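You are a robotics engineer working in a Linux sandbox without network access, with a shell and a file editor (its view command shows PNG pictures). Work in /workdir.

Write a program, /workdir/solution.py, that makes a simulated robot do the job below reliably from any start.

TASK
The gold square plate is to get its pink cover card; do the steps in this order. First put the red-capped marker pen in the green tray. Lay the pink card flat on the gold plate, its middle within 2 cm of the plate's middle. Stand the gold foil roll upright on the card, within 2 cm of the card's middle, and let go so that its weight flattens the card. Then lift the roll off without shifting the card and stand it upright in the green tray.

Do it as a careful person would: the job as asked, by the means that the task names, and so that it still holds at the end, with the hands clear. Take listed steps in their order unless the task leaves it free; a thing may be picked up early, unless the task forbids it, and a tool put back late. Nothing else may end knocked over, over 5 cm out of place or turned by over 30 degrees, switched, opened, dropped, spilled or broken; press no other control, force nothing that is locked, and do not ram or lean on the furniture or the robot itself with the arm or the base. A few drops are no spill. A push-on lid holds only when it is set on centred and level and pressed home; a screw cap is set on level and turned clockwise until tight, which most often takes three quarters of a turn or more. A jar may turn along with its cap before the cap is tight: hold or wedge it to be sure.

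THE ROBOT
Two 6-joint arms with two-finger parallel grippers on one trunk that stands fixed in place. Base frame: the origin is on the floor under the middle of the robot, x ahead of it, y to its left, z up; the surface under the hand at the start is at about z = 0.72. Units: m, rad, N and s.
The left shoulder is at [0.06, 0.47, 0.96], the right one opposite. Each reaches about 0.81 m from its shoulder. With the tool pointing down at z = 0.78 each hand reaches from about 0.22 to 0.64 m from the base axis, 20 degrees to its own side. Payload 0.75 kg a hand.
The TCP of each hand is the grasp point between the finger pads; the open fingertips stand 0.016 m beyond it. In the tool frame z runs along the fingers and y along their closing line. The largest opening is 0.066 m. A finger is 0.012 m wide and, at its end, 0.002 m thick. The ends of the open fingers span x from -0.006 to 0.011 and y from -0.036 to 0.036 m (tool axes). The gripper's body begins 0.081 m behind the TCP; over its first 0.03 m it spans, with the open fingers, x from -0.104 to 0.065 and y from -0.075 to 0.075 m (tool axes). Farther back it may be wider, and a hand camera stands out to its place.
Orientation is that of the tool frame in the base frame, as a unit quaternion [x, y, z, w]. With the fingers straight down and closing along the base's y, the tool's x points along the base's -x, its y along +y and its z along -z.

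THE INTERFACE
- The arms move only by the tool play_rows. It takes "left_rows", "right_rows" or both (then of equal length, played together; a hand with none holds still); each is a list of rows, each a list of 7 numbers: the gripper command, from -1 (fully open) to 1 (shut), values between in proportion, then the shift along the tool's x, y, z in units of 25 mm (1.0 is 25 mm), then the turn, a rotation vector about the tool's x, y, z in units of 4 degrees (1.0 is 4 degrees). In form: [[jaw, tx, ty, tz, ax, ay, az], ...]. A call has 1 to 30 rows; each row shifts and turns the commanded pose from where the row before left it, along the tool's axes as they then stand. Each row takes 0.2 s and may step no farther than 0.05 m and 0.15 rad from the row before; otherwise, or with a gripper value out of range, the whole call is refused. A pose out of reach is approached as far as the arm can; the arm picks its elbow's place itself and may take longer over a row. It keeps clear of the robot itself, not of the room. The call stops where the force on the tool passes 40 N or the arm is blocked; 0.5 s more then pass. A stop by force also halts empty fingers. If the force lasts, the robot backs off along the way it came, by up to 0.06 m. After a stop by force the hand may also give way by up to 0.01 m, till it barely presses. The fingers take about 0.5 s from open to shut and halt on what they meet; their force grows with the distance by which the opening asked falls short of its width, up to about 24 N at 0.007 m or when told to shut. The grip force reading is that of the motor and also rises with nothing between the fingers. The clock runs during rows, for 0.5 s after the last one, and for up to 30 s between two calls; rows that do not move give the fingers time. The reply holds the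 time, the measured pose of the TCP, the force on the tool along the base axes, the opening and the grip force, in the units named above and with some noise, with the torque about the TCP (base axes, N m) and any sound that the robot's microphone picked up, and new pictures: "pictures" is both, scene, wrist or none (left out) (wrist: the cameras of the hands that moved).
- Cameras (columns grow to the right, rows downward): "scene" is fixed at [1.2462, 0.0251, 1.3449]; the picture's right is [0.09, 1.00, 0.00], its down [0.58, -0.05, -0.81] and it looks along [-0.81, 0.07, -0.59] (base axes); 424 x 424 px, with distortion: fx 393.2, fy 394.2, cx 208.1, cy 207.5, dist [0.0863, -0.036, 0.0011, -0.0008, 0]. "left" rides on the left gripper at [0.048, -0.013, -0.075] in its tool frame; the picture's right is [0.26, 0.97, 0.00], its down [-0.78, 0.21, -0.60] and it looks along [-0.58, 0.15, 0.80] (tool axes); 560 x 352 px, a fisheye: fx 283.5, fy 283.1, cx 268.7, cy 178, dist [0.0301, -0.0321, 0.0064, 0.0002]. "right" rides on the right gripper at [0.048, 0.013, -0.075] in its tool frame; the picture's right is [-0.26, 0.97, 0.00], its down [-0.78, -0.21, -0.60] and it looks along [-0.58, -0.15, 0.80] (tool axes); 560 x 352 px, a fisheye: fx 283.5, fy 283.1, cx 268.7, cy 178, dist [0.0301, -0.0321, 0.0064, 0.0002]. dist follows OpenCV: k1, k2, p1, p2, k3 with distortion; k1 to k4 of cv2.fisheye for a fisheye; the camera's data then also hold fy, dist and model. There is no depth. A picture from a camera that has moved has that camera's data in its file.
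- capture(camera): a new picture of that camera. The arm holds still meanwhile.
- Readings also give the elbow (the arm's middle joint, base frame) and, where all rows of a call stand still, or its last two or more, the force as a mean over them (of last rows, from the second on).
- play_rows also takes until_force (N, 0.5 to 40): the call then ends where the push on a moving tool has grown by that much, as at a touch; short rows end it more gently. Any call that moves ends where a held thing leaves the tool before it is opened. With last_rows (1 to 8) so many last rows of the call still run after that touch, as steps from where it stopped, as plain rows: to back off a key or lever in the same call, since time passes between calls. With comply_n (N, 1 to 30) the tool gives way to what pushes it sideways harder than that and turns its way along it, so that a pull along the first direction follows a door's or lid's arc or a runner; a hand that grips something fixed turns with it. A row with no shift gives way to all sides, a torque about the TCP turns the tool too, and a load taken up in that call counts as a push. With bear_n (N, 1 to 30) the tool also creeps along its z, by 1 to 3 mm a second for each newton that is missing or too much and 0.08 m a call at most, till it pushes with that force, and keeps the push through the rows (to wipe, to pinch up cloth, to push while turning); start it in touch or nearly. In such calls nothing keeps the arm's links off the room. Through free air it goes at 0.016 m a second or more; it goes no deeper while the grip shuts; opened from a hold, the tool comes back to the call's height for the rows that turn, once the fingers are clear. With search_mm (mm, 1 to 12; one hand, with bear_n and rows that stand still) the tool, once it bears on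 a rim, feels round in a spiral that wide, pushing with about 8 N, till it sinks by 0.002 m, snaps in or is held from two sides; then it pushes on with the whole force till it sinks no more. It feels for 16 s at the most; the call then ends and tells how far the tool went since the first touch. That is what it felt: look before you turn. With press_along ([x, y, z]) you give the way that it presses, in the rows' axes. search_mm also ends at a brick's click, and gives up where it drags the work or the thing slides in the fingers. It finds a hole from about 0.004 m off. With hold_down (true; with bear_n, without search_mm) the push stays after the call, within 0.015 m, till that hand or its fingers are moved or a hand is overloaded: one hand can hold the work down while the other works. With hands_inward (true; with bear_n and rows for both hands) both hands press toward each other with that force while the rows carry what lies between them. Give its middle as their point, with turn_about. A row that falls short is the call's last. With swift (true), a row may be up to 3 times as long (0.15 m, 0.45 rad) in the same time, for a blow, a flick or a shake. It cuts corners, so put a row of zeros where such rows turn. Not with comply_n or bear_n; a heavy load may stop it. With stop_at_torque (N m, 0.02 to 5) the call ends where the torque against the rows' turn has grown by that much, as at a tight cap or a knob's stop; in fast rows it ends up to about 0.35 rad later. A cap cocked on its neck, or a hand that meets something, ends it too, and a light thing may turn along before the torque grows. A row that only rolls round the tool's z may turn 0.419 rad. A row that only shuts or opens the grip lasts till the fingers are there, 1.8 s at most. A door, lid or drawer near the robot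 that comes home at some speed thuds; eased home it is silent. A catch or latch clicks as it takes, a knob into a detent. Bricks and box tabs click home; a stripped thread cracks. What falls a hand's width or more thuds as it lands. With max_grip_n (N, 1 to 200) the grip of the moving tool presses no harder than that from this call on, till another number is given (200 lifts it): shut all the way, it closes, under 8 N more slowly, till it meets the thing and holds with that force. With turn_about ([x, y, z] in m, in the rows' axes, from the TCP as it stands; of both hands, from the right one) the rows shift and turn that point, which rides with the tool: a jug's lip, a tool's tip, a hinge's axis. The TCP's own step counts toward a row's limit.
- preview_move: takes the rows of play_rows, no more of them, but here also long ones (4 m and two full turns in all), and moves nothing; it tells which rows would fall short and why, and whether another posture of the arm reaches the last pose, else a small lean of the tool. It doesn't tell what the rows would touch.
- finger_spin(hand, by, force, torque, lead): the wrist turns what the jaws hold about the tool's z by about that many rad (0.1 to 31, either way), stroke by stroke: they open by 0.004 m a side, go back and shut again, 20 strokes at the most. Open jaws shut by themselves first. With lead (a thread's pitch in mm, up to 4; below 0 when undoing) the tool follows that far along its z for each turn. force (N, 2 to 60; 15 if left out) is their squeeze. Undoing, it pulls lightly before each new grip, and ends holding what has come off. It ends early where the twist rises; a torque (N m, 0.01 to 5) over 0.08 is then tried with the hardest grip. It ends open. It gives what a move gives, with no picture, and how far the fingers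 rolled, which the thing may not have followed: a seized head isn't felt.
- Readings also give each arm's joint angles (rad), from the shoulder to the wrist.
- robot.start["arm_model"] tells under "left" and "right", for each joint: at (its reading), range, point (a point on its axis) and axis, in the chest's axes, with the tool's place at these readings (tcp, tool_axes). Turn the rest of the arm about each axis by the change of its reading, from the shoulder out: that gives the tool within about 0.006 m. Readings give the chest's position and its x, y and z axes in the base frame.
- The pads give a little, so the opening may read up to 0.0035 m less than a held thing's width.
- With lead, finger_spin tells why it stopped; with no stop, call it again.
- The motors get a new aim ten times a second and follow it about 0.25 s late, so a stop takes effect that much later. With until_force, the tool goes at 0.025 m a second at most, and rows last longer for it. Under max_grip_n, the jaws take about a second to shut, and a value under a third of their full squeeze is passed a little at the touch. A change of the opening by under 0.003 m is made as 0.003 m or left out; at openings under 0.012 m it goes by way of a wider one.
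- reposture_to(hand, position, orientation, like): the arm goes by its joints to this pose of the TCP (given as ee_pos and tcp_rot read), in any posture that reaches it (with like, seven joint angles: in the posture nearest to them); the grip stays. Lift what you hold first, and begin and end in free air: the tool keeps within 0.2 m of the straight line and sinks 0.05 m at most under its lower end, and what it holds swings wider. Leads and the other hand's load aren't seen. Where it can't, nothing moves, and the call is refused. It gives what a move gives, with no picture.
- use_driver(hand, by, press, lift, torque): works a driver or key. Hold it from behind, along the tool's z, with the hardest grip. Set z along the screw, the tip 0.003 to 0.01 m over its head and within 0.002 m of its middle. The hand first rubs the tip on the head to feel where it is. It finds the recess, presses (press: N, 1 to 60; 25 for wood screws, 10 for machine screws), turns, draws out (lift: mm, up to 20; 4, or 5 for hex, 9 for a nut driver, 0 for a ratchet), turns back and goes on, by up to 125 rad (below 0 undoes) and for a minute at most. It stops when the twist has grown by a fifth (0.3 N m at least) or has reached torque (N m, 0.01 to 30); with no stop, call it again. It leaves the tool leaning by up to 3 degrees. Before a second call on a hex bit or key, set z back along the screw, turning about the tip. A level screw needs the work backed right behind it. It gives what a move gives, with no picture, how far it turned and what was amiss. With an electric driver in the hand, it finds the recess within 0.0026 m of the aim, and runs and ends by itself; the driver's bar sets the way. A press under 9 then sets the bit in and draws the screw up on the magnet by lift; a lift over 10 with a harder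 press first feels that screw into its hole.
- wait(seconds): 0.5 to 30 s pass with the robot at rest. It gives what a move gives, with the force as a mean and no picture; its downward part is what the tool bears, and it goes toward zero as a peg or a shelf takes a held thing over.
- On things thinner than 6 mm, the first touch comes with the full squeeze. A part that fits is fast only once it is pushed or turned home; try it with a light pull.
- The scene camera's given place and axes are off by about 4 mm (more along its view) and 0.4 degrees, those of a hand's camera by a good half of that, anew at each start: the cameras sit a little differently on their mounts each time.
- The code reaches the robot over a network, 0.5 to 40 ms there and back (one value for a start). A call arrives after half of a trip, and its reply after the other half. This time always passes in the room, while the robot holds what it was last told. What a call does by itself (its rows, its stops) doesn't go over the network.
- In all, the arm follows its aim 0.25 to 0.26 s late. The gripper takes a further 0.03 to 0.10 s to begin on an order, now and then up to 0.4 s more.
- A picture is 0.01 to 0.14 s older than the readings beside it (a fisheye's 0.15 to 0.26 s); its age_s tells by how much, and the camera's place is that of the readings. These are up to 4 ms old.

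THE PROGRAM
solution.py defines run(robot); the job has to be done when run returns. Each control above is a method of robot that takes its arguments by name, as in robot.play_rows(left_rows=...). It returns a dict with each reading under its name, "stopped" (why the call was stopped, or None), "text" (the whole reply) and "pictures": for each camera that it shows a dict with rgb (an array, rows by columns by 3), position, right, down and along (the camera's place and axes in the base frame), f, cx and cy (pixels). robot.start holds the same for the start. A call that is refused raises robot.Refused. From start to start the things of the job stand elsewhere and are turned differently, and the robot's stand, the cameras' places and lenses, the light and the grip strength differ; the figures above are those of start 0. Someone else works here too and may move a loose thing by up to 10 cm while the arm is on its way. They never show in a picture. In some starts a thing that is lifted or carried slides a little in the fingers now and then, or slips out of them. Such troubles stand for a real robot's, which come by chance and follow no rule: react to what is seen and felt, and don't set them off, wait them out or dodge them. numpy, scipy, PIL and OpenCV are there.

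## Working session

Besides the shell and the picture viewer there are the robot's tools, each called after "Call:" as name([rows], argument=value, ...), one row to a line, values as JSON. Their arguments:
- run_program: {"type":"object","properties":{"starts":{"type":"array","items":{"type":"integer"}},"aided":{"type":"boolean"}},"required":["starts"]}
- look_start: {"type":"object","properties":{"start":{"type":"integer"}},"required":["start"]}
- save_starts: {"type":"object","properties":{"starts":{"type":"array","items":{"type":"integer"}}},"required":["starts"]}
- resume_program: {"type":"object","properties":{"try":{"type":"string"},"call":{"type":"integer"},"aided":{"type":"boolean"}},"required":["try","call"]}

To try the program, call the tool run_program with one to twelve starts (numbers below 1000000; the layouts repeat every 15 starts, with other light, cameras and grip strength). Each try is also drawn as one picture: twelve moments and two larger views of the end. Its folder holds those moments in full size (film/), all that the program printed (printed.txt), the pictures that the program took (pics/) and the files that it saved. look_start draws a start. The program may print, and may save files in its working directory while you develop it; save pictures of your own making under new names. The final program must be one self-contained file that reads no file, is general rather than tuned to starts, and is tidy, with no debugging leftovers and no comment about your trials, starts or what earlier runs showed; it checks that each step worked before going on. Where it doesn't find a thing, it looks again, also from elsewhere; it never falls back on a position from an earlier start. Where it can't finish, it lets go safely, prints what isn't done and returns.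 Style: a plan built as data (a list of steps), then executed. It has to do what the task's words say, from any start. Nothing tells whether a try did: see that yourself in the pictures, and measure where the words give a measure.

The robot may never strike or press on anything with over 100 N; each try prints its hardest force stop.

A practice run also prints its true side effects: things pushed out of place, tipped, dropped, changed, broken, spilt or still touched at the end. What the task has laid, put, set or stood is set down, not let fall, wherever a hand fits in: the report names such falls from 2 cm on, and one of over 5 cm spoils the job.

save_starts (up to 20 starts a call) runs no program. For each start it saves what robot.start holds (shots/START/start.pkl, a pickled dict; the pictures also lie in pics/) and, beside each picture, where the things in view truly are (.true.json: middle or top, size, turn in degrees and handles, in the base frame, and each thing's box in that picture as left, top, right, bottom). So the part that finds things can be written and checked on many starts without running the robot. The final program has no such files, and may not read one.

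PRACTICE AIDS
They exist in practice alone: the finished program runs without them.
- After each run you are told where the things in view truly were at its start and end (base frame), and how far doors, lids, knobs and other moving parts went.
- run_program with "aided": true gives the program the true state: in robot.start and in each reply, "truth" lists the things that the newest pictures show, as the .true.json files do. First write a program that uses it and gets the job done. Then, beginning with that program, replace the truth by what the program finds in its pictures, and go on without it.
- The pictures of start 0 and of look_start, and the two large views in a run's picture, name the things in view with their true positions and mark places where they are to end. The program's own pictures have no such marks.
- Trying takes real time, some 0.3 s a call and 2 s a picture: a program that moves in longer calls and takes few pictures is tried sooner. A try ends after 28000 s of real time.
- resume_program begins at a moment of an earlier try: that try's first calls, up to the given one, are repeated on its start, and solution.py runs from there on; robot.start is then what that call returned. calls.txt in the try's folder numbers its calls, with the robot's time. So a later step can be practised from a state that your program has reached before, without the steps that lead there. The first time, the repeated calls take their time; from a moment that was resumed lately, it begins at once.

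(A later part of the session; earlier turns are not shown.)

```bash
cd /workdir && cat src/b_vision.py
```

```text
# ---------------------------------------------------------------- pictures

def sample(image, uv):
    """The image's values at sub-pixel places given as (rows, columns, 2)."""
    return cv2.remap(image, uv.astype(np.float32), None, cv2.INTER_LINEAR, borderMode=cv2.BORDER_REPLICATE)


def grown(mask, pixels):
    disc = cv2.getStructuringElement(cv2.MORPH_ELLIPSE, (2 * pixels + 1, 2 * pixels + 1))
    return cv2.dilate(mask.astype(np.uint8), disc) > 0


def in_work_area(points):
    return (points[..., 0] > 0.1) & (points[..., 0] < 0.95) & (np.abs(points[..., 1]) < 1.0)


class Lens:
    """Turns pixels into rays of the camera's own frame, and back."""

    def __init__(self, picture):
        self.fisheye = picture['model'] == 'fisheye'
        self.f, self.dist = picture['f'], np.array(picture['dist'], float)
        self.K = np.array([[self.f, 0, picture['cx']], [0, picture['fy'], picture['cy']], [0, 0, 1]])
        self.shape = picture['rgb'].shape[:2]

    def rays(self, uv):
        undistort = cv2.fisheye.undistortPoints if self.fisheye else cv2.undistortPoints
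        xy = undistort(np.array(uv, float).reshape(-1, 1, 2), self.K, self.dist)[:, 0]
        return unit(np.c_[xy, np.ones(len(xy))])

    def pixels(self, points):
        k, off_axis = self.dist, np.maximum(np.hypot(points[:, 0], points[:, 1]), 1e-9)
        angle = np.arctan2(off_axis, points[:, 2])
        if self.fisheye:
            a2 = np.minimum(angle, 1.3) ** 2
            xy = points[:, :2] * (angle * (1 + a2 * np.polyval(k[3::-1], a2)) / off_axis)[:, None]
        else:
            xy = points[:, :2] * (np.tan(np.minimum(angle, 1.3)) / off_axis)[:, None]
            x, y = np.clip(xy, -0.8, 0.8).T
            r2 = x * x + y * y
            xy = xy * (1 + k[0] * r2 + k[1] * r2 ** 2)[:, None] + np.c_[
                2 * k[2] * x * y + k[3] * (r2 + 2 * x * x), k[2] * (r2 + 2 * y * y) + 2 * k[3] * x * y]
        return xy @ self.K[:2, :2] + self.K[:2, 2]


def silhouette(points):
    """The corners, in order, of a convex body's outline as seen from the origin."""
    directions = unit(points)
    pole = unit(directions.mean(0))
    for _ in range(20):
        lean = directions @ pole
        if lean.min() > 0.1:
            break
        pole = unit(pole + 0.2 * directions[lean.argmin()])
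    across = unit(np.cross(pole, [0.6, 0.8, 0.01]))
    flat = directions @ np.c_[across, np.cross(pole, across)] / np.maximum(directions @ pole, 0.02)[:, None]
    return points[cv2.convexHull(flat.astype(np.float32), returnPoints=False)[:, 0]]


def picture_pose(picture):
    return Pose(picture['position'], np.array([picture['right'], picture['down'], picture['along']]).T)


Outline = namedtuple('Outline', 'rays normals beside')


class View:
    """A picture sorted into the things' colours. A hand's view has a mount: its pose in the tool frame."""

    def __init__(self, picture, camera, blockers, mount=None):
        self.lens, self.camera, self.mount = Lens(picture), camera, mount
        rows, columns = np.indices(self.lens.shape)
        self.hidden = grown(self.mask(blockers, camera), 5)
        self.hidden[[0, 1, -2, -1]] = self.hidden[:, [0, 1, -2, -1]] = True
        if self.lens.fisheye:
            self.hidden |= np.hypot(columns - picture['cx'], rows - picture['cy']) > 1.07 * self.lens.f
        rgb = cv2.GaussianBlur(picture['rgb'].astype(np.float32), (0, 0), 0.7)
        self.rgb = rgb / self.table_colour(rgb, np.c_[columns[::8, ::8].ravel(), rows[::8, ::8].ravel()])
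        self.labels, self.saturation = self.sort_colours()
        self.outlines = {colour: self.trace(colour) for colour in COLOURS}

    def mask(self, bodies, camera):
        """The pixels that convex bodies cover."""
        mask = np.zeros(self.lens.shape, np.uint8)
        for body in bodies:
            corners = silhouette(camera.local(body))
            edges = np.linspace(corners, np.roll(corners, -1, 0), 6, endpoint=False, axis=1).reshape(-1, 3)
            if (unit(edges)[:, 2] > 0.3).any():
                cv2.fillPoly(mask, [np.round(self.lens.pixels(edges) * 8).astype(np.int32)], 1, shift=3)
        return mask > 0

    def on_plane(self, uv, height):
        """Where pixels meet a level plane; far away for those that look above it."""
        rays = self.lens.rays(uv) @ self.camera.R.T
        return self.camera.p + rays * ((height - self.camera.p[2]) / np.minimum(rays[:, 2], -1e-3))[:, None]

    def table_colour(self, rgb, uv):
        uv = uv[~self.hidden[uv[:, 1], uv[:, 0]]]
        on_table = in_work_area(self.on_plane(uv, TABLE))
        colours = rgb[uv[:, 1], uv[:, 0]] + 1
        dull = (np.ptp(colours, axis=1) < 0.33 * colours.max(1)) & (colours.max(1) < 200)
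        colours = colours[next(keep for keep in (dull & on_table, dull, dull | True) if keep.sum() > 30)]
        brightness = colours.mean(1, keepdims=True)
        return (np.median(colours / brightness, 0) * np.median(brightness)).astype(np.float32)

    def sort_colours(self):
        hue, saturation, value = cv2.split(cv2.cvtColor(self.rgb, cv2.COLOR_RGB2HSV))
        chroma = saturation * value
        labels = np.zeros(self.lens.shape, np.uint8)
        labels[(hue > 295) & (hue <= 343) & (saturation > 0.17) & (chroma > 0.22)] = PINK
        labels[(hue > 17) & (hue < 65) & (saturation > np.where(value > 1.6, 0.1, 0.22)) & (chroma > 0.20)] = GOLD
        labels[(hue > 100) & (hue < 175) & (saturation > 0.22) & (chroma > 0.10)] = GREEN
        red = ((hue > 343) | (hue < 13)) & (saturation > 0.38) & (chroma > 0.3)
        labels[red & ~grown(labels == PINK, 1) | red & (saturation > 0.5)] = RED
        around = cv2.morphologyEx(value, cv2.MORPH_OPEN, np.ones((71, 71) if self.mount else (19, 19)))
        white = np.isin(labels, (GREY, GOLD)) & (saturation < 0.25) & (value > 1.55 * around) & (value > 1.4)
        _, blobs = cv2.connectedComponents(white.astype(np.uint8))
        labels[white & np.isin(blobs, blobs[grown(labels == RED, 6 if self.mount else 3)])] = WHITE
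        for colour in COLOURS:
            _, blobs, stats, _ = cv2.connectedComponentsWithStats((labels == colour).astype(np.uint8))
            labels[(labels == colour) & (stats[blobs, cv2.CC_STAT_AREA] < 8)] = GREY
        return labels, saturation

    def trace(self, colour):
        """Sub-pixel points along the outer edges of a colour, with their normals and the pixels beside them."""
        mask = (self.labels == colour).astype(np.uint8)
        contours, _ = cv2.findContours(mask, cv2.RETR_EXTERNAL, cv2.CHAIN_APPROX_NONE)
        points = np.vstack([c[::1 + len(c) // 150, 0] for c in contours] + [np.zeros((0, 2), int)])
        points = points[~self.hidden[points[:, 1], points[:, 0]]]
        if len(points) == 0:
            return None
        cv2.drawContours(mask, contours, -1, 1, -1)
        soft = cv2.GaussianBlur(mask.astype(np.float32), (0, 0), 1.8)
        normals = -unit(np.stack([cv2.Sobel(soft, -1, *d)[points[:, 1], points[:, 0]] for d in ((1, 0), (0, 1))], 1))
        line = points[:, None] + normals[:, None] * np.arange(-2.0, 3.01, 0.5)[:, None]
        profile = sample(self.rgb, line)
        if colour != WHITE:
            profile = profile - 0.8 * profile.mean(2, keepdims=True)
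        step = profile[:, 0] - profile[:, -1]
        share = np.einsum('nkc,nc->nk', profile - profile[:, -1:], step) / ((step ** 2).sum(1)[:, None] + 1e-9)
        edge = points + normals * (0.5 * np.clip(share, 0, 1).sum(1) - 2.25)[:, None]
        outside = np.clip(np.round(line[:, -1]).astype(int), 0, np.array(self.lens.shape[::-1]) - 1)
        rays = self.lens.rays(edge)
        tangents = self.lens.rays(edge + normals[:, ::-1] * [-1, 1]) - rays
        return Outline(rays, unit(np.cross(tangents, rays)), (outside[:, 1], outside[:, 0]))

    def seen_from(self, poses):
        return self.camera if self.mount is None or 'hand' not in poses else poses['hand'] @ self.mount

    def cover(self, name, poses):
        """The pixels that show something which would hide this thing."""
        camera, own = self.seen_from(poses), poses[name]
        cover = np.zeros(self.lens.shape, bool)
        for other in set(poses) & set(SHAPES) - {name}:
            pose, colour = poses[other], SHAPES[other].parts[0][0]
            sights = np.array([own.p, pose.p]) - camera.p
            sizes = norm(np.array([SHAPES[name].half, SHAPES[other].half])) / norm(sights)
            if norm(np.subtract(*unit(sights))) > sizes.sum() or colour == SHAPES[name].parts[0][0]:
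                continue
            if other == 'tray' and in_tray(poses, own.p):
                cover |= (self.labels == colour) & ~self.mask([pose.place(TRAY_MOUTH)], camera)
            elif pose.p[2] > span(name, own)[1] or (np.diff(norm(sights)) < 0 and own.p[2] < span(other, pose)[1]):
                cover |= np.isin(self.labels, [tint for tint, _ in SHAPES[other].parts])
        return cover

    def evidence(self, name, poses):
        """The share of a thing that should be in sight, and how well the picture bears it out (up to 1)."""
        camera, pose = self.seen_from(poses), poses[name]
        parts = [(colour, pose.place(points)) for colour, points in SHAPES[name].parts if colour != WHITE
                 or self.mount is None]
        inside = self.mask([points for _, points in parts], camera)
        if inside.sum() < 20:
            return 0.0, 0.0
        coloured = np.isin(self.labels, [colour for colour, _ in parts])
        covered = self.hidden | grown(self.cover(name, poses), 1)
        core = inside & ~grown(~inside, 1) & ~covered
        if core.sum() < 15:
            return 0.0, 0.0
        twin = {'roll': 'plate', 'plate': 'roll'}.get(name)
        if twin in poses:
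            covered = covered | grown(self.mask([poses[twin].place(BODY[twin])], camera), 3)
        ring = grown(inside, 5) & ~grown(inside, 2) & ~covered
        match = coloured[core].mean() - 2 * (coloured[ring].mean() if ring.any() else 0.0)
        lowest, highest = SHAPES[name].saturation
        if (core & coloured).any() and not lowest <= np.median(self.saturation[core & coloured]) <= highest:
            match -= 0.45
        corners = self.lens.pixels(camera.local(np.vstack([points for _, points in parts])))
        framed = ((corners >= 0) & (corners < self.lens.shape[::-1])).all(1).mean()
        return max(framed, 0.2) * core.sum() / (inside & ~grown(~inside, 1)).sum(), match


def finger_contrast(picture, mount):
    """How sharp the picture is across the open fingers' edges, for each trial shift of the camera's mount."""
    lens = Lens(picture)
    ends = np.vstack([FINGER_EDGES, FINGER_EDGES * [1, -1, 1]])
    counts = np.ceil(np.linalg.norm(ends[:, 1] - ends[:, 0], axis=1) / 0.003).astype(int) + 3
    points = np.vstack([np.linspace(a, b, n + 2)[1:-1] for (a, b), n in zip(ends, counts)])
    along = np.repeat(unit(ends[:, 1] - ends[:, 0]), counts, axis=0)
    uv = lens.pixels(mount.local(points))
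    normals = unit(lens.pixels(mount.local(points + 0.001 * along)) - uv)[:, ::-1] * [-1, 1]
    slopes = np.stack([((lens.pixels(mount.local(points - 0.001 * axis)) - uv) * normals).sum(1) / 0.001
                       for axis in np.eye(3)], 1)
    grey = np.log(cv2.GaussianBlur(picture['rgb'].astype(np.float32).mean(2), (0, 0), 1.0) + 12)
    steps = np.arange(-60, 60.1, 0.5)
    profile = sample(grey, uv[:, None] + normals[:, None] * steps[:, None])
    sharpness = np.sqrt(np.abs(np.gradient(profile, axis=1)) + 0.004)
    index = np.clip(np.round((MOUNT_SHIFTS @ slopes.T - steps[0]) * 2).astype(int), 0, len(steps) - 1)
    return sharpness[np.arange(len(points)), index].mean(1)


MOUNT_SHIFTS = block(*[np.arange(-0.008, 0.0081, 0.0005)] * 3)


# ---------------------------------------------------------------- fitting the model to pictures

SHAPE_ERROR = 0.0006


def slack(shift, lift, tilt, turn):
    """How far a pose may be off, as a covariance: sideways and upward in m, tilted and turned in degrees."""
    return np.diag([shift, shift, lift, deg(tilt), deg(tilt), deg(turn)]) ** 2


def resting_slack(name, pose, shift, turn):
    """A resting thing may only slide and turn; a standing roll looks the same however it is turned."""
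    return slack(shift, 1e-5, 0.01, 0.01 if name == 'roll' and upright(pose) else turn)


def match_outline(view, camera, body, outline, scale):
    """For outline points: their miss in pixels from a convex body's outline, its normal there and its point."""
    corners = silhouette(camera.local(body))
    following = np.roll(corners, -1, 0)
    normals = unit(np.cross(corners, following))
    normals *= -np.sign((normals @ corners.mean(0)).sum())
    misses = view.lens.f * outline.rays @ normals.T
    agreement = outline.normals @ normals.T
    edge = (misses - 6 * scale * (1 - agreement)).argmax(1)
    each = np.arange(len(edge))
    a, b, normal = corners[edge], following[edge], normals[edge]
    side = np.cross(outline.rays, normal)
    from_a, from_b = (a * side).sum(1), (b * side).sum(1)
    point = a + (b - a) * np.clip(from_a / (from_a - from_b + 1e-12), 0, 1)[:, None]
    miss = misses[each, edge]
    distance = np.maximum(np.abs(miss), misses.max(1)) + np.where(agreement[each, edge] < 0.75, 1e3, 0)
    return miss, distance, normal @ camera.R.T, camera.place(point)


def fit(views, poses, slacks, held=None, scales=(40, 30, 24, 16, 10, 6, 4, 3, 2, 2, 2, 2)):
    """Move the poses named in slacks, 'hand' among them, till the things' outlines lie on the pictures' edges.

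    The held thing rides with the hand, and its slack is along the hand's axes. Returns the poses and
    the slack that is left in them.
    """
    prior, poses = poses, dict(poses)
    columns = {name: slice(6 * i, 6 * i + 6) for i, name in enumerate(slacks)}
    pieces = []
    for view, colour in itertools.product(views, COLOURS):
        parts = [(name, points) for name in poses if name in SHAPES for tint, points in SHAPES[name].parts
                 if tint == colour]
        if view.outlines[colour] and any(name in slacks for name, _ in parts):
            beside = view.outlines[colour].beside
            pieces.append((view, colour, [(name, points, ~view.cover(name, poses)[beside]) for name, points in parts]))
    for scale in scales:
        normal_matrix, gradient = np.zeros((6 * len(slacks),) * 2), np.zeros(6 * len(slacks))
        for name, spread in slacks.items():
            expected, axes = prior[name], np.eye(3)
            if name == held:
                expected, axes = poses['hand'] @ prior['hand'].inv() @ expected, poses['hand'].R
            axes = np.kron(np.eye(2), axes)
            weight = axes @ np.linalg.inv(spread) @ axes.T
            normal_matrix[columns[name], columns[name]] = weight
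            gradient[columns[name]] = weight @ poses[name].offset(expected)
        for view, colour, parts in pieces:
            camera, width = view.seen_from(poses), scale if view.mount else max(scale / 3, 1.0)
            matches = [match_outline(view, camera, poses[name].place(points), view.outlines[colour], width)
                       for name, points, _ in parts]
            owner = np.argmin([distance for _, distance, _, _ in matches], 0)
            for i, ((name, _, usable), (miss, distance, normal, point)) in enumerate(zip(parts, matches)):
                weight = np.where((owner == i) & usable, np.maximum(1 - (distance / (2.5 * width)) ** 2, 0) ** 2, 0)
                magnified = view.lens.f / norm(point - camera.p)
                weight *= min(1.0, (8 if view.mount else 2) / (weight.sum() + 1e-9))
                weight /= max(1.0, width / 4) ** 2 + (SHAPE_ERROR * magnified) ** 2
                push = -normal * magnified[:, None]
                jacobian = np.zeros((len(miss), len(gradient)))
                for mover, share in ((name, 1), ('hand', (name == held) - (view.mount is not None))):
                    if mover in slacks:
                        jacobian[:, columns[mover]] = share * np.c_[push, np.cross(point - poses[mover].p, push)]
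                normal_matrix += jacobian.T @ (jacobian * weight[:, None])
                gradient += jacobian.T @ (miss * weight)
        step, hand = -np.linalg.solve(normal_matrix, gradient), poses.get('hand')
        for name in slacks:
            poses[name] = poses[name].moved(step[columns[name]][:3], step[columns[name]][3:])
        if held and 'hand' in slacks:
            poses[held] = poses['hand'] @ hand.inv() @ poses[held]
    covariance = np.linalg.inv(normal_matrix)
    return poses, {name: covariance[part, part] for name, part in columns.items()}


def rested(view, name, pose, things, height=None):
    """Fit a thing that rests on something, from a guess; returns its pose, share in sight and match."""
    for scales in ((30, 20, 12, 8, 5, 3, 3), (6, 4, 3, 3)):
        floor = support(name, pose.p, things) if height is None else height
        pose = pose.moved((floor - span(name, pose)[0]) * UP)
        pose = fit([view], {**things, name: pose}, {name: resting_slack(name, pose, 0.05, 60)}, scales=scales)[0][name]
    return (pose, *view.evidence(name, {**things, name: pose}))


def search(view, name, things):
    """Look all over a picture for a thing, in each way that it can rest; returns its pose or None."""
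    others = {other: pose for other, pose in things.items() if other != name}
    shape = SHAPES[name]
    attitudes = list(rot_z(shape.yaws))
    if name == 'roll':
        attitudes += list(rot_z(deg([0, 45, 90, 135])) @ rot_y(np.pi / 2))
    heights = [None, TABLE + 2 * SHAPES['roll'].half[2]] if name == 'card' else [None]
    mask = view.labels == shape.parts[0][0]
    blobs = [mask]
    if shape.parts[0][0] == GOLD:
        blobs.append(mask & (view.saturation > shape.saturation[0]) & (view.saturation < shape.saturation[1]))
    seeds = []
    for blob in blobs:
        _, _, stats, centres = cv2.connectedComponentsWithStats(blob.astype(np.uint8))
        for area, centre in zip(stats[1:, cv2.CC_STAT_AREA], centres[1:]):
            spot = view.on_plane(centre, TABLE + shape.half[2])[0]
            size = area * (norm(spot - view.camera.p) / view.lens.f) ** 2
            if in_work_area(spot) and size > 0.15 * shape.half[0] * shape.half[1] and all(
                    norm(centre - seed) > 3 for _, seed in seeds):
                seeds.append((size, centre))
    best, best_score = None, 0.0
    for (_, centre), height, R in itertools.product(sorted(seeds, key=lambda s: -s[0])[:6], heights, attitudes):
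        spot = view.on_plane(centre, (height or TABLE) + shape.half[2])[0]
        pose, share, match = rested(view, name, Pose(spot - (0.042 * R[:, 0] if name == 'pen' else 0), R), others,
                                    height)
        score = match + 0.2 * share + 0.05 * (pose.R[2, 2] > 0.9)
        if share > 0.2 and match > 0.65 and score > best_score and in_work_area(pose.p):
            best, best_score = pose, score
    return best


def clutter(view):
    """The points of the table's plane that the picture does not show to be plain and empty."""
    spots = block(np.arange(0.1, 0.9, 0.005), np.arange(-0.5, 0.5, 0.005), [TABLE])
    shade = np.log(cv2.GaussianBlur(view.rgb, (0, 0), 0.8) + 0.15)
    edges = np.hypot(cv2.Sobel(shade, -1, 1, 0), cv2.Sobel(shade, -1, 0, 1)).max(2) / 8
    busy = (edges > 0.055) | (view.labels != GREY) | view.hidden
    uv = view.lens.pixels(view.camera.local(spots)).reshape(-1, 200, 2)
    return spots[sample(busy.astype(np.float32), uv).ravel() > 0.3]
```

```bash
cd /workdir && cat src/c_arm.py
```

```text
# ---------------------------------------------------------------- an arm

SHOULDER, WRIST = 1, 4
STRAIGHT_WRIST = 0.28
SAME_ERROR = np.r_[deg([1.0, 1.0, 1.5, 2.5, 2.5, 3.0]), 0.008, 0.008]
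LOCAL_ERROR = np.r_[0.0025, 0.0025, 0.0025, deg([0.6, 0.6, 0.6])]


class Arm:
    """An arm's six joints, its moves, and what is known of how far its readings are off.

    The error has fourteen numbers: an offset for each joint, a level shift against the scene camera, and a
    shift and turn that hold only near the place where they were found.
    """

    def __init__(self, robot, side):
        self.robot, self.side = robot, side
        start, model = robot.start, robot.start['arm_model'][side]
        points = np.array(model['point'])
        upper = points[3] - points[1]
        self.shoulder = start['chest position'] + points[1]
        self.lengths = norm(np.array([upper, points[5] - points[3], model['tcp'] - points[5]]))
        self.crank = np.arctan2(norm(upper[:2]), upper[2]) - model['at'][1]
        self.sense = np.sign(model['axis'][0][2])
        self.limits = np.delete(model['range'], 2, 0).T
        self.read(start)
        self.aim, self.opening = self.q, OPEN
        # Friction leaves a joint this far from its aim after it has risen (first row) or fallen (second row).
        self.play = np.array([[-3, 0, -4, -5, -2, -3], [3, 32, 10, 5, 8, 3]]) / 1000
        self.error, self.doubt = np.zeros(14), np.diag(np.r_[SAME_ERROR, LOCAL_ERROR] ** 2)
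        self.checked_at = self.pose
        shift = self.sensitivity()[:3] * (np.arange(14) < 6)
        gain = self.doubt @ shift.T @ np.linalg.inv(shift @ self.doubt @ shift.T + 0.006 ** 2 * np.eye(3))
        self.doubt -= gain @ shift @ self.doubt
        self.given_mount = self.chain(self.q)[2].inv() @ picture_pose(start['pictures'][side])
        self.mount, self.mount_scores = self.given_mount, 0.0
        self.find_mount(start['pictures'][side])

    # ---- kinematics

    def chain(self, q):
        """The elbow, the wrist and the tool's pose at these joint angles."""
        a, b, c, d, e, f = np.moveaxis(q, -1, 0)
        base = rot_z(self.sense * a)
        elbow = self.shoulder + self.lengths[0] * (base @ rot_y(b + self.crank))[..., 2]
        forearm = base @ rot_y(b + c)
        wrist = elbow + self.lengths[1] * forearm[..., 2]
        R = forearm @ rot_z(self.sense * d) @ rot_y(e) @ rot_z(self.sense * f)
        return elbow, wrist, Pose(wrist + self.lengths[2] * R[..., 2], R)

    def pose_at(self, q, error=None):
        """Where the tool truly is when the joints read so."""
        error = self.error if error is None else error
        return self.chain(q + error[:6])[2].moved(error[8:11] + [*error[6:8], 0], error[11:])

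    @property
    def pose(self):
        return self.pose_at(self.q)

    @property
    def branch(self):
        return np.sign(self.q[WRIST])

    def solve(self, pose, branch):
        """The readings that truly give these poses, the wrist bent to one side; NaN where out of reach."""
        pose = pose.moved(-self.error[8:11] - [*self.error[6:8], 0], -self.error[11:])
        upper, fore, hand = self.lengths
        wrist = pose.p - hand * pose.R[..., 2] - self.shoulder
        turn, out, up, far = bearing(wrist), norm(wrist[..., :2]), wrist[..., 2], norm(wrist)
        cosine = (upper ** 2 + far ** 2 - fore ** 2) / (2 * upper * far)
        lean = np.arctan2(out, up) - np.arccos(np.where(np.abs(cosine) < 1, cosine, np.nan))
        slope = np.arctan2(out - upper * np.sin(lean), up - upper * np.cos(lean))
        M = np.swapaxes(rot_z(turn) @ rot_y(slope), -1, -2) @ pose.R
        side = np.asarray(branch)[..., None]
        q = np.stack([self.sense * turn, lean - self.crank, slope - lean + self.crank,
                      self.sense * bearing(side * M[..., :, 2]), branch * np.arccos(np.clip(M[..., 2, 2], -1, 1)),
                      self.sense * bearing(side * M[..., 2, :] * [-1, 1, 1])], -1)
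        return q - self.error[:6]

    def strain(self, q):
        """The cost of postures near a limit, a straight elbow or a straight wrist; infinite for those past it."""
        spare = np.minimum(q - self.limits[0], self.limits[1] - q) * [1, 3, 1, 1, 1, 1]
        elbow, wrist = q[..., 2] - self.crank, np.abs(q[..., WRIST])
        cost = (excess(spare, 0.5, -0.4).sum(-1) + excess(elbow, 0.8, -0.5) + excess(elbow, 2.3, 0.3)
                + excess(wrist, 0.7, -0.35) + 0.03 * q[..., 3] ** 2)
        return np.where((spare.min(-1) > 0.1) & (elbow > 0.25) & (wrist > STRAIGHT_WRIST + 0.04), cost, np.inf)

    def at_height(self, q, height):
        """The same postures with the shoulder turned so that the tool is at this height."""
        q = np.array(q)
        for _ in range(3):
            tool = self.pose_at(q).p
            q[..., SHOULDER] += (tool[..., 2] - height) / np.maximum(apart(tool, self.shoulder), 0.2)
        return q

    def bodies(self):
        """Convex bodies that cover the arm; the first four are the fingers."""
        elbow, wrist, _ = self.chain(self.q + self.error[:6])
        joint = 0.045 * unit(block((-1, 0, 1), (-1, 0, 1), (-1, 0, 1)))
        links = [np.vstack([a + joint, b + joint]) for a, b in ((self.shoulder, elbow), (elbow, wrist))]
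        return [self.pose.place(part) for part in finger_parts(self.width) + HAND_BODY] + links

    # ---- the error in the readings

    def sensitivity(self):
        pose = self.pose
        return np.array([self.pose_at(self.q, self.error + 1e-4 * e).offset(pose) for e in np.eye(14)]).T / 1e-4

    def expected(self):
        """The hand's pose and its slack, once the local error has faded with the way gone since the last look."""
        way = self.pose.offset(self.checked_at)
        kept = np.r_[np.ones(8), np.full(6, 0.93 * np.exp(-norm(way[:3]) / 0.2 - norm(way[3:])))]
        self.error = kept * self.error
        self.doubt = np.outer(kept, kept) * self.doubt + np.diag((1 - kept ** 2) * np.r_[SAME_ERROR, LOCAL_ERROR] ** 2)
        self.checked_at, H = self.pose, self.sensitivity()
        return self.pose, H @ self.doubt @ H.T

    def correct(self, found, slack_left):
        """Take in where a picture shows the hand to be; False, and more doubt, if that is hard to believe."""
        H = self.sensitivity()
        expected = H @ self.doubt @ H.T
        surprise = found.offset(self.pose)
        if surprise @ np.linalg.solve(expected, surprise) > 60:
            self.doubt = self.doubt + np.diag(np.r_[SAME_ERROR, LOCAL_ERROR] ** 2) / 4
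            return False
        gain = self.doubt @ H.T @ np.linalg.inv(expected)
        self.error = self.error + gain @ surprise
        self.error[8:] += found.offset(self.pose)
        self.doubt = self.doubt - gain @ (expected - slack_left) @ gain.T
        return True

    def find_mount(self, picture):
        if self.width > OPEN - 0.001:
            self.mount_scores = self.mount_scores + finger_contrast(picture, self.given_mount)
            self.mount = self.given_mount.moved(MOUNT_SHIFTS[self.mount_scores.argmax()])

    # ---- moves

    def read(self, reply):
        self.q = np.delete(np.array(reply[self.side + '_joint angles'], float), 2)
        self.width, self.squeeze = reply[self.side + '_width'], reply[self.side + '_gripper_force']

    def call(self, control, **arguments):
        try:
            reply = getattr(self.robot, control)(**arguments)
        except self.robot.Refused as refusal:
            raise Trouble(f'the {self.side} arm refused a move: {refusal}') from None
        self.read(reply)
        if reply['stopped']:
            self.aim = self.q
            raise Trouble(f"the {self.side} arm stopped: {reply['stopped']}")

    def play_aims(self, aims, openings):
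        """Send the commanded joint angles and openings as rows of the tool's own steps."""
        rows, before = [], self.aim
        for aim, opening in zip(aims, openings):
            way = self.chain(aim)[2].offset(self.chain(before)[2])
            pieces = int(max(norm(way[:3]) / 0.045, norm(way[3:]) / 0.135)) + 1
            for after in np.linspace(before, aim, pieces + 1)[1:]:
                step = (self.chain(before)[2].inv() @ self.chain(after)[2]).offset(Pose())
                rows.append((after, opening, [1 - 2 * opening / OPEN, *step[:3] / 0.025, *step[3:] / deg(4)]))
                before = after
        for first in range(0, len(rows), 30):
            batch = rows[first:first + 30]
            self.opening = batch[-1][1]
            self.call('play_rows', **{self.side + '_rows': [[float(v) for v in row] for _, _, row in batch]})
            self.aim = batch[-1][0]

    def follow(self, path, opening=None, free=True):
        """Go through joint angles, leading each joint by its play, which a move through free air teaches."""
        lag, aims = self.q - self.aim, []
        for before, q in zip([self.q, *path], path):
            lag = np.clip(lag - 20 * (q - before), *self.play)
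            aims.append(q - lag)
        self.play_aims(aims, np.linspace(self.opening, self.opening if opening is None else opening, len(aims) + 1)[1:])
        if free:
            led = lag == self.play
            self.play += np.clip(self.q - path[-1], -0.015, 0.015) * (0.35 * led.any(0) + 0.4 * led)
            self.play.sort(0)

    def move(self, pose, step=0.015, within=np.inf, opening=None, free=True):
        """Move the tool along a straight line, then trim till it is within that distance of the pose."""
        start = self.pose
        way = pose.offset(start)
        shares = eased(max(norm(way[:3]) / step, norm(way[3:]) / (5 * step)))
        path = np.array([self.solve(start.moved(share * way[:3], share * way[3:]), self.branch) for share in shares])
        if not (np.all((path > self.limits[0]) & (path < self.limits[1])) and np.abs(path[:, WRIST]).min() > 0.15
                and np.abs(np.diff([self.q, *path], axis=0)).max() < 1):
            raise Trouble(f'the {self.side} arm cannot go straight to where it should')
        self.follow(path, opening, free)
        for _ in range(3):
            if norm(self.pose.p - pose.p) > within:
                self.follow(path[-1:])

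    def touch_down(self, pose, depth):
        """Sink toward the pose by small steps till the hand is borne up, or has passed it by that depth."""
        lags = []
        for height in np.arange(0.009, -depth - 0.001, -0.003):
            self.move(pose.moved(height * UP), free=False)
            lags.append(self.pose.p[2] - pose.p[2] - height)
            if lags[-1] - min(lags) > 0.0025:
                break

    def sweep(self, path):
        """Follow a long path; where it takes the wrist through straight, the arm gets past that by its joints."""
        bent = np.flatnonzero(np.abs(path[:, WRIST]) > STRAIGHT_WRIST)
        here, there = (bent[(path[bent, WRIST] * self.branch > 0) == same] for same in (True, False))
        if len(here):
            self.follow(path[:here[-1] + 1])
        if len(there):
            q = path[there[0]]
            tool = self.chain(q)[2]
            self.call('reposture_to', hand=self.side, position=tool.p.tolist(),
                      orientation=Rotation.from_matrix(tool.R).as_quat().tolist(), like=np.insert(q, 2, 0).tolist())
            self.aim = q
            self.follow(path[there[0]:])

    def set_opening(self, opening, rows=1):
        if opening != self.opening:
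            self.play_aims([self.aim] * (rows + 1), [*np.linspace(self.opening, opening, rows + 1)[1:], opening])


def eased(steps):
    """Shares of a way, about that many steps long, that set out and arrive gently."""
    shares = np.linspace(0, 1, int(1.3 * steps) + 3)[1:]
    return 0.3 * shares + 0.7 * shares ** 2 * (3 - 2 * shares)
```

```bash
cd /workdir && cat src/d_planner.py
```

```text
# ---------------------------------------------------------------- ways to hold and to set down each thing

def pen_grips(things, arm):
    """Across the barrel, the fingertips just over what it lies on."""
    along, heading, dip, lean, roll = block((-0.02, 0, 0.02), (0, np.pi), deg([90, 78, 67, 58]),
                                            deg([0, -10, 10, -20, 20]), (0, np.pi)).T
    pen = things['pen']
    R = rot_z(pen.yaw) @ rot_x(lean) @ pointing(heading, dip, roll)
    hands = Pose(pen.p + np.outer(along, pen.R[:, 0]), R) @ Pose([-PAD[0], 0, 0])
    tips = hands.place(finger_points(0.018))[..., 2].min(1)
    hands = hands.moved(((span('pen', pen)[0] + 0.002 - tips) / R[:, 2, 2])[:, None] * R[..., 2])
    return hands, (along / 0.03) ** 2 + (lean / deg(16)) ** 2 + excess(dip, deg(80), -deg(35))


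def card_grips(things, arm):
    """By its faces where it overhangs, the fingers nearly level and the camera above the card."""
    end, along, across, heading, dip = block((-1, 1), (0.039, 0.045, 0.051), (-0.018, -0.009, 0, 0.009, 0.018),
                                             deg(range(-90, 91, 10)), deg([6, 11])).T
    tip, back = np.c_[-along, across], -np.c_[np.cos(heading), np.sin(heading)]
    depth = ((SHAPES['card'].half[:2] - tip * np.sign(back)) / np.maximum(np.abs(back), 1e-6)).min(1)
    card = things['card'] @ Pose(R=rot_z((end < 0) * np.pi))
    hands = card @ Pose(np.c_[tip, 0 * end], pointing(heading, dip, arm.sense * np.pi / 2)) @ Pose([-PAD[0], 0, -0.016])
    if 'roll' in things:
        far_rim = ((things['roll'].p - hands.p) * unit(hands.R[..., 2] * [1, 1, 0])).sum(1) + SHAPES['roll'].half[0]
        hands.p[:, 2] = things['card'].p[2] + np.maximum(far_rim, 0.016) * np.tan(dip) + 0.001
    cost = (1.2 * np.sin(heading) ** 2 + 0.6 * np.sin(2 * heading) ** 2 + excess(depth, 0.024, 0.012)
            + excess(depth, 0.018, -0.006) + dip + 0.3 * (np.abs(across) + along) / 0.02)
    return hands, np.where(things['card'].p[2] > TABLE + 0.05, cost, np.inf)


def roll_grips(things, arm):
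    """Across its diameter: standing, above its middle, so that it hangs upright; lying, aslant from one end."""
    roll = things['roll']
    if upright(roll):
        heading, dip, spin = block(deg(range(0, 360, 10)), deg([45, 52, 60, 70, 80, 90]), (0, np.pi)).T
        middle, cost = roll.p + 0.014 * UP, ((dip - deg(65)) / deg(35)) ** 2 + 0.3 * spin
    else:
        heading, dip, spin = block(bearing(roll.R[:, 2]) + np.array([0, np.pi]), deg([35, 42, 50]), (0, np.pi)).T
        middle, cost = roll.p - 0.003 * UP, 0 * dip
    return Pose(middle, pointing(heading, dip, spin)) @ Pose(-PAD), cost


def seated(name, inside):
    """A thing's pose in the tool frame once the jaws have centred it and squared it to their faces."""
    axis = inside.R[:, AXIS.get(name, 2)]
    squared = unit(axis * [1, 0, 1]) if name in AXIS else np.array([0, np.sign(axis[1]), 0])
    return inside.moved([0, -inside.p[1], 0], np.cross(axis, squared))


def spun(rests, costs, angles, extra, things):
    """A round thing may be set down turned about x: the pen to any side, the roll on either end."""
    index, turn = block(range(len(costs)), range(len(angles))).astype(int).T
    return rests[index] @ Pose(R=rot_x(angles[turn])), costs[index] + np.array(extra)[turn]


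def leaned(rests, costs, things):
    """The card is brought down tilted, on its far edge, as the hand is too deep to hold it level so low."""
    index, side, tilt = block(range(len(costs)), range(4), deg([26, 30, 35, 41])).T
    index, half = index.astype(int), SHAPES['card'].half
    outward = rot_z(side * np.pi / 2)
    edge = outward[..., 0] * half
    R = outward @ rot_y(tilt) @ np.swapaxes(outward, 1, 2)
    cards = rests[index] @ Pose(edge, R) @ Pose(-edge)
    points = cards.place(block(np.linspace(-1, 1, 21), np.linspace(-1, 1, 13), [-1]) * half)
    plate = things['plate']
    over_plate = gap('plate', plate, points * [1, 1, 0] + plate.p * UP) < 0.002
    spare = (points[..., 2] - np.where(over_plate, span('plate', plate)[1], TABLE)).min(1)
    return cards.moved(-spare[:, None] * UP), costs[index] + ((tilt - deg(24)) / deg(12)) ** 2


# opening: on the way in and out; widths: what a true hold reads; feel: how far past its place it feels for a touch;
# slide: how far it may shift in the hand, along and about the tool's axes.
Handling = namedtuple('Handling', 'grips attitudes opening widths feel slide')
HANDLING = {
    'pen': Handling(pen_grips, partial(spun, angles=deg([0, -12, 12, -24, 24]), extra=[0, 0.4, 0.4, 1.2, 1.2]),
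                    0.040, (0.011, 0.022), 0.009, np.r_[0.006, 0.0007, 0.003, deg([2, 8, 2])]),
    'card': Handling(card_grips, leaned, OPEN, (0.0004, 0.0035), 0.0, np.r_[0.005, 0.001, 0.005, deg([1.5, 6, 1.5])]),
    'roll': Handling(roll_grips, partial(spun, angles=deg([0, 180]), extra=[0, 0]),
                     OPEN, (0.048, 0.060), 0.012, np.r_[0.005, 0.0007, 0.005, deg([1.5, 8, 1.5])]),
}
APPROACH, HOVER = 0.08, 0.025


def backed_off(name, hands, distance):
    """The hand drawn back from a thing that it has let go: level from under the card, else along the fingers."""
    return hands.moved(-distance * unit(hands.R[..., 2] * [1, 1, name != 'card']))


# ---------------------------------------------------------------- places: resting poses with their costs

def standing(name, spots, yaws):
    index, yaw = block(range(len(spots)), yaws).T
    return Pose(spots[index.astype(int)] + SHAPES[name].half[2] * UP, rot_z(yaw))


def on_middle_of(bearer, things, name, arm):
    rests = standing(name, np.array([[*things[bearer].p[:2], span(bearer, things[bearer])[1]]]), deg(range(0, 360, 8)))
    return rests, excess(room_round(name, rests, things, bearer, 'plate'), 0.02, -0.015)


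def inside_tray(things, name, arm):
    tray = things['tray']
    spots = tray.place(block(np.linspace(-0.072, 0.072, 9), np.linspace(-0.038, 0.038, 5), [TRAY_FLOOR - tray.p[2]]))
    rests = standing(name, spots, tray.yaw + deg(range(0, 360, 15)))
    room = room_round(name, rests, things)
    cost = excess(room, 0.028, -0.016)
    if name == 'pen':
        cost += 0.6 * np.clip(1 - np.abs(((tray.p - rests.p) * rests.R[..., 1]).sum(1)) / 0.04, 0, 1)
    fits = (room > 0.009) & in_tray(things, rests.place(BODY[name])).all(1)
    return rests[fits], cost[fits]


def within_reach_of(other_arm, footprints, busy, things, name, arm):
    """Empty table that the other arm reaches. The table is sure to be there between places where things stood."""
    spots = block(np.arange(0.2, 0.7, 0.015), np.arange(-0.3, 0.3, 0.015), [TABLE])
    sides = ConvexHull(footprints[:, :2]).equations
    outside = (spots[:, :2] @ sides[:, :2].T + sides[:, 2]).max(1)
    fits = (outside < 0.01) & (apart(spots, other_arm.shoulder) < 0.69) & (apart(spots, arm.shoulder) < 0.72)
    yaws = deg(range(0, 360, 15))
    rests, outside = standing(name, spots[fits], yaws), np.repeat(outside[fits], len(yaws))
    reach = 0.69
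    if name == 'pen':
        reach = 0.59 + 0.09 * np.cos(rests.yaw - bearing(rests.p - other_arm.shoulder)) ** 4
    spare = reach - apart(rests.p, other_arm.shoulder)
    tree = KDTree(busy[:, :2])
    room = np.minimum(tree.query(rests.place(SURFACE[name])[..., :2])[0].min(1), tree.query(rests.p[:, :2])[0] - 0.025)
    cost = (excess(spare, 0.07, -0.05) + excess(outside, -0.04, 0.035) + excess(room, 0.035, -0.02)
            + excess(room_round(name, rests, things), 0.06, -0.04) + 2 * apart(rests.p, things[name].p))
    fits = (spare > 0) & (room > 0.006)
    return rests[fits], cost[fits]


# ---------------------------------------------------------------- choosing among them

def room_to(things, points, *ignored):
    """The least distance of each set of points from the things and from the shelf on the robot's stand."""
    shelf = np.stack([points[..., 0] - 0.19, np.abs(points[..., 1]) - 0.6, points[..., 2] - 0.83], -1)
    gaps = [gap(name, pose, points) for name, pose in things.items() if name not in ignored]
    return np.min(gaps + [norm(np.maximum(shelf, 0))], 0).min(-1)


def room_round(name, poses, things, *ignored):
    return room_to(things, poses.place(SURFACE[name]), name, *ignored)


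def hand_room(hands, opening, things, name):
    """The room round the hand; its fingers may come up to the named thing and down to the table."""
    body = hands.place(BODY_POINTS)
    return np.minimum.reduce([room_to(things, hands.place(finger_points(opening)), name), room_to(things, body) - 0.004,
                              body[..., 2].min(-1) - TABLE - 0.004])


def cramped(room):
    return np.where(room > 0.006, excess(room, 0.022, -0.012), np.inf)


def cheapest(costs, added, bound=np.inf):
    """The index and total of the cheapest choice, working out the added cost only where it can matter."""
    order, best = np.argsort(costs), None
    for first in range(0, len(order), 40):
        batch = order[first:first + 40]
        batch = batch[costs[batch] < bound]
        if len(batch) == 0:
            break
        totals = costs[batch] + added(batch)
        if totals.min() < bound:
            best, bound = batch[totals.argmin()], totals.min()
    return best, bound


def choose_release(arm, branch, start, name, inside, targets, things, bound=np.inf, inertia=0.25):
    """The best pose for the hand that holds a thing so to set it down, or None, and its cost."""
    poses, costs = targets
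    hands = poses @ inside.inv()
    usable = hands.R[:, 2, 2] < -0.2
    hands, costs = hands[usable], costs[usable]
    q = arm.solve(hands, branch)
    costs = costs + arm.strain(q) + inertia * norm(np.nan_to_num(q) - start)
    others = {other: pose for other, pose in things.items() if other != name}

    def added(batch):
        hand = hands[batch]
        ways = [backed_off(name, hand, 0.03), backed_off(name, hand, 0.065), hand.moved(HOVER * UP)]
        postures = [arm.solve(way, branch) for way in ways]
        strain = np.max([arm.strain(p) + 1e3 * (np.abs(p - q[batch]).max(1) > 1) for p in postures], 0)
        opening, bearer = HANDLING[name].opening, 'plate' if name == 'card' else None
        return 0.5 * strain + cramped(np.min([hand_room(way, opening, others, bearer) for way in [hand, *ways[:2]]], 0))

    best, cost = cheapest(costs, added, bound)
    return None if best is None else hands[best], cost


Route = namedtuple('Route', 'cost arm branch grip place')


def choose_route(arm, name, place, things):
    """The best grip by which this arm can take a thing to a place, or None."""
    handling, best = HANDLING[name], Route(50.0, *[None] * 4)
    targets = handling.attitudes(*place(things, name, arm), things=things)
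    grips, grip_costs = handling.grips(things, arm)
    ways = [grips, grips @ Pose([0, 0, -APPROACH / 2]), grips @ Pose([0, 0, -APPROACH]), grips.moved(HOVER * UP)]
    choices = []
    for branch in (1, -1):
        postures = np.array([arm.solve(way, branch) for way in ways])
        strain = arm.strain(postures)
        costs = grip_costs + strain[0] + 0.5 * strain[1:].max(0)
        usable = np.flatnonzero(np.isfinite(costs) & (np.ptp(postures, axis=0).max(1) < 1))
        costs = costs[usable] + cramped(np.min([hand_room(way[usable], handling.opening, things, name)
                                                for way in ways[:3]], 0, initial=1.0))
        choices += [(cost, branch, i, postures[0, i]) for cost, i in zip(costs, usable)]
    for cost, branch, i, q in sorted(choices, key=lambda choice: choice[0]):
        if cost >= best.cost:
            break
        inside = seated(name, grips[i].inv() @ things[name])
        release, more = choose_release(arm, branch, q, name, inside, targets, things, best.cost - cost)
        if release is not None:
            best = Route(cost + more, arm, branch, grips[i], place)
    return best if best.arm else None


def choose_path(arm, goal, things, load):
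    """Joint angles from here to the goal, no higher than is needed to clear all things; load is in the tool frame."""
    points = np.vstack([finger_points(max(arm.width, arm.opening)), BODY_POINTS, load])
    margin = 0.02 if len(load) else 0.035
    ends = np.array([arm.q, goal])
    heights = arm.pose_at(ends).p[:, 2]

    def room(q):
        placed = arm.pose_at(q).place(points)
        return np.minimum(room_to(things, placed), placed[..., 2].min(-1) - TABLE - 0.005)

    def steps(a, b):
        way = arm.pose_at(np.linspace(a, b, 9)).p
        return max(norm(np.diff(way, axis=0)).sum() / 0.03, np.abs(b - a)[3:].sum() / 0.11, np.abs(b - a).max() / 0.1)

    start_room, goal_room = np.minimum(room(ends) - 0.005, margin)
    best, best_spare = None, -np.inf
    for top in np.arange(0.95 if goal[WRIST] * arm.branch < 0 else heights.min(), 1.12, 0.015):
        a, b = arm.at_height(ends, np.maximum(heights, top))
        shares = eased(steps(a, b))
        across = arm.at_height(a + np.outer(shares, b - a), np.maximum(heights[0] + shares * np.diff(heights), top))
        up, down = (np.linspace(c, d, int(steps(c, d) * 1.5 + 1.5))[1:] for c, d in ((arm.q, a), (b, goal)))
        path = np.vstack([up, across, down, goal])
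        tool = arm.pose_at(path).p
        needed = np.minimum(start_room + 0.25 * norm(tool - arm.pose.p), goal_room + 0.25 * norm(tool - tool[-1]))
        spare = (room(path) - np.minimum(needed, margin)).min()
        if spare >= 0:
            return path
        if spare > best_spare:
            best, best_spare = path, spare
    if best_spare < -0.01:
        raise Trouble(f'the {arm.side} arm has no free way')
    return best
```

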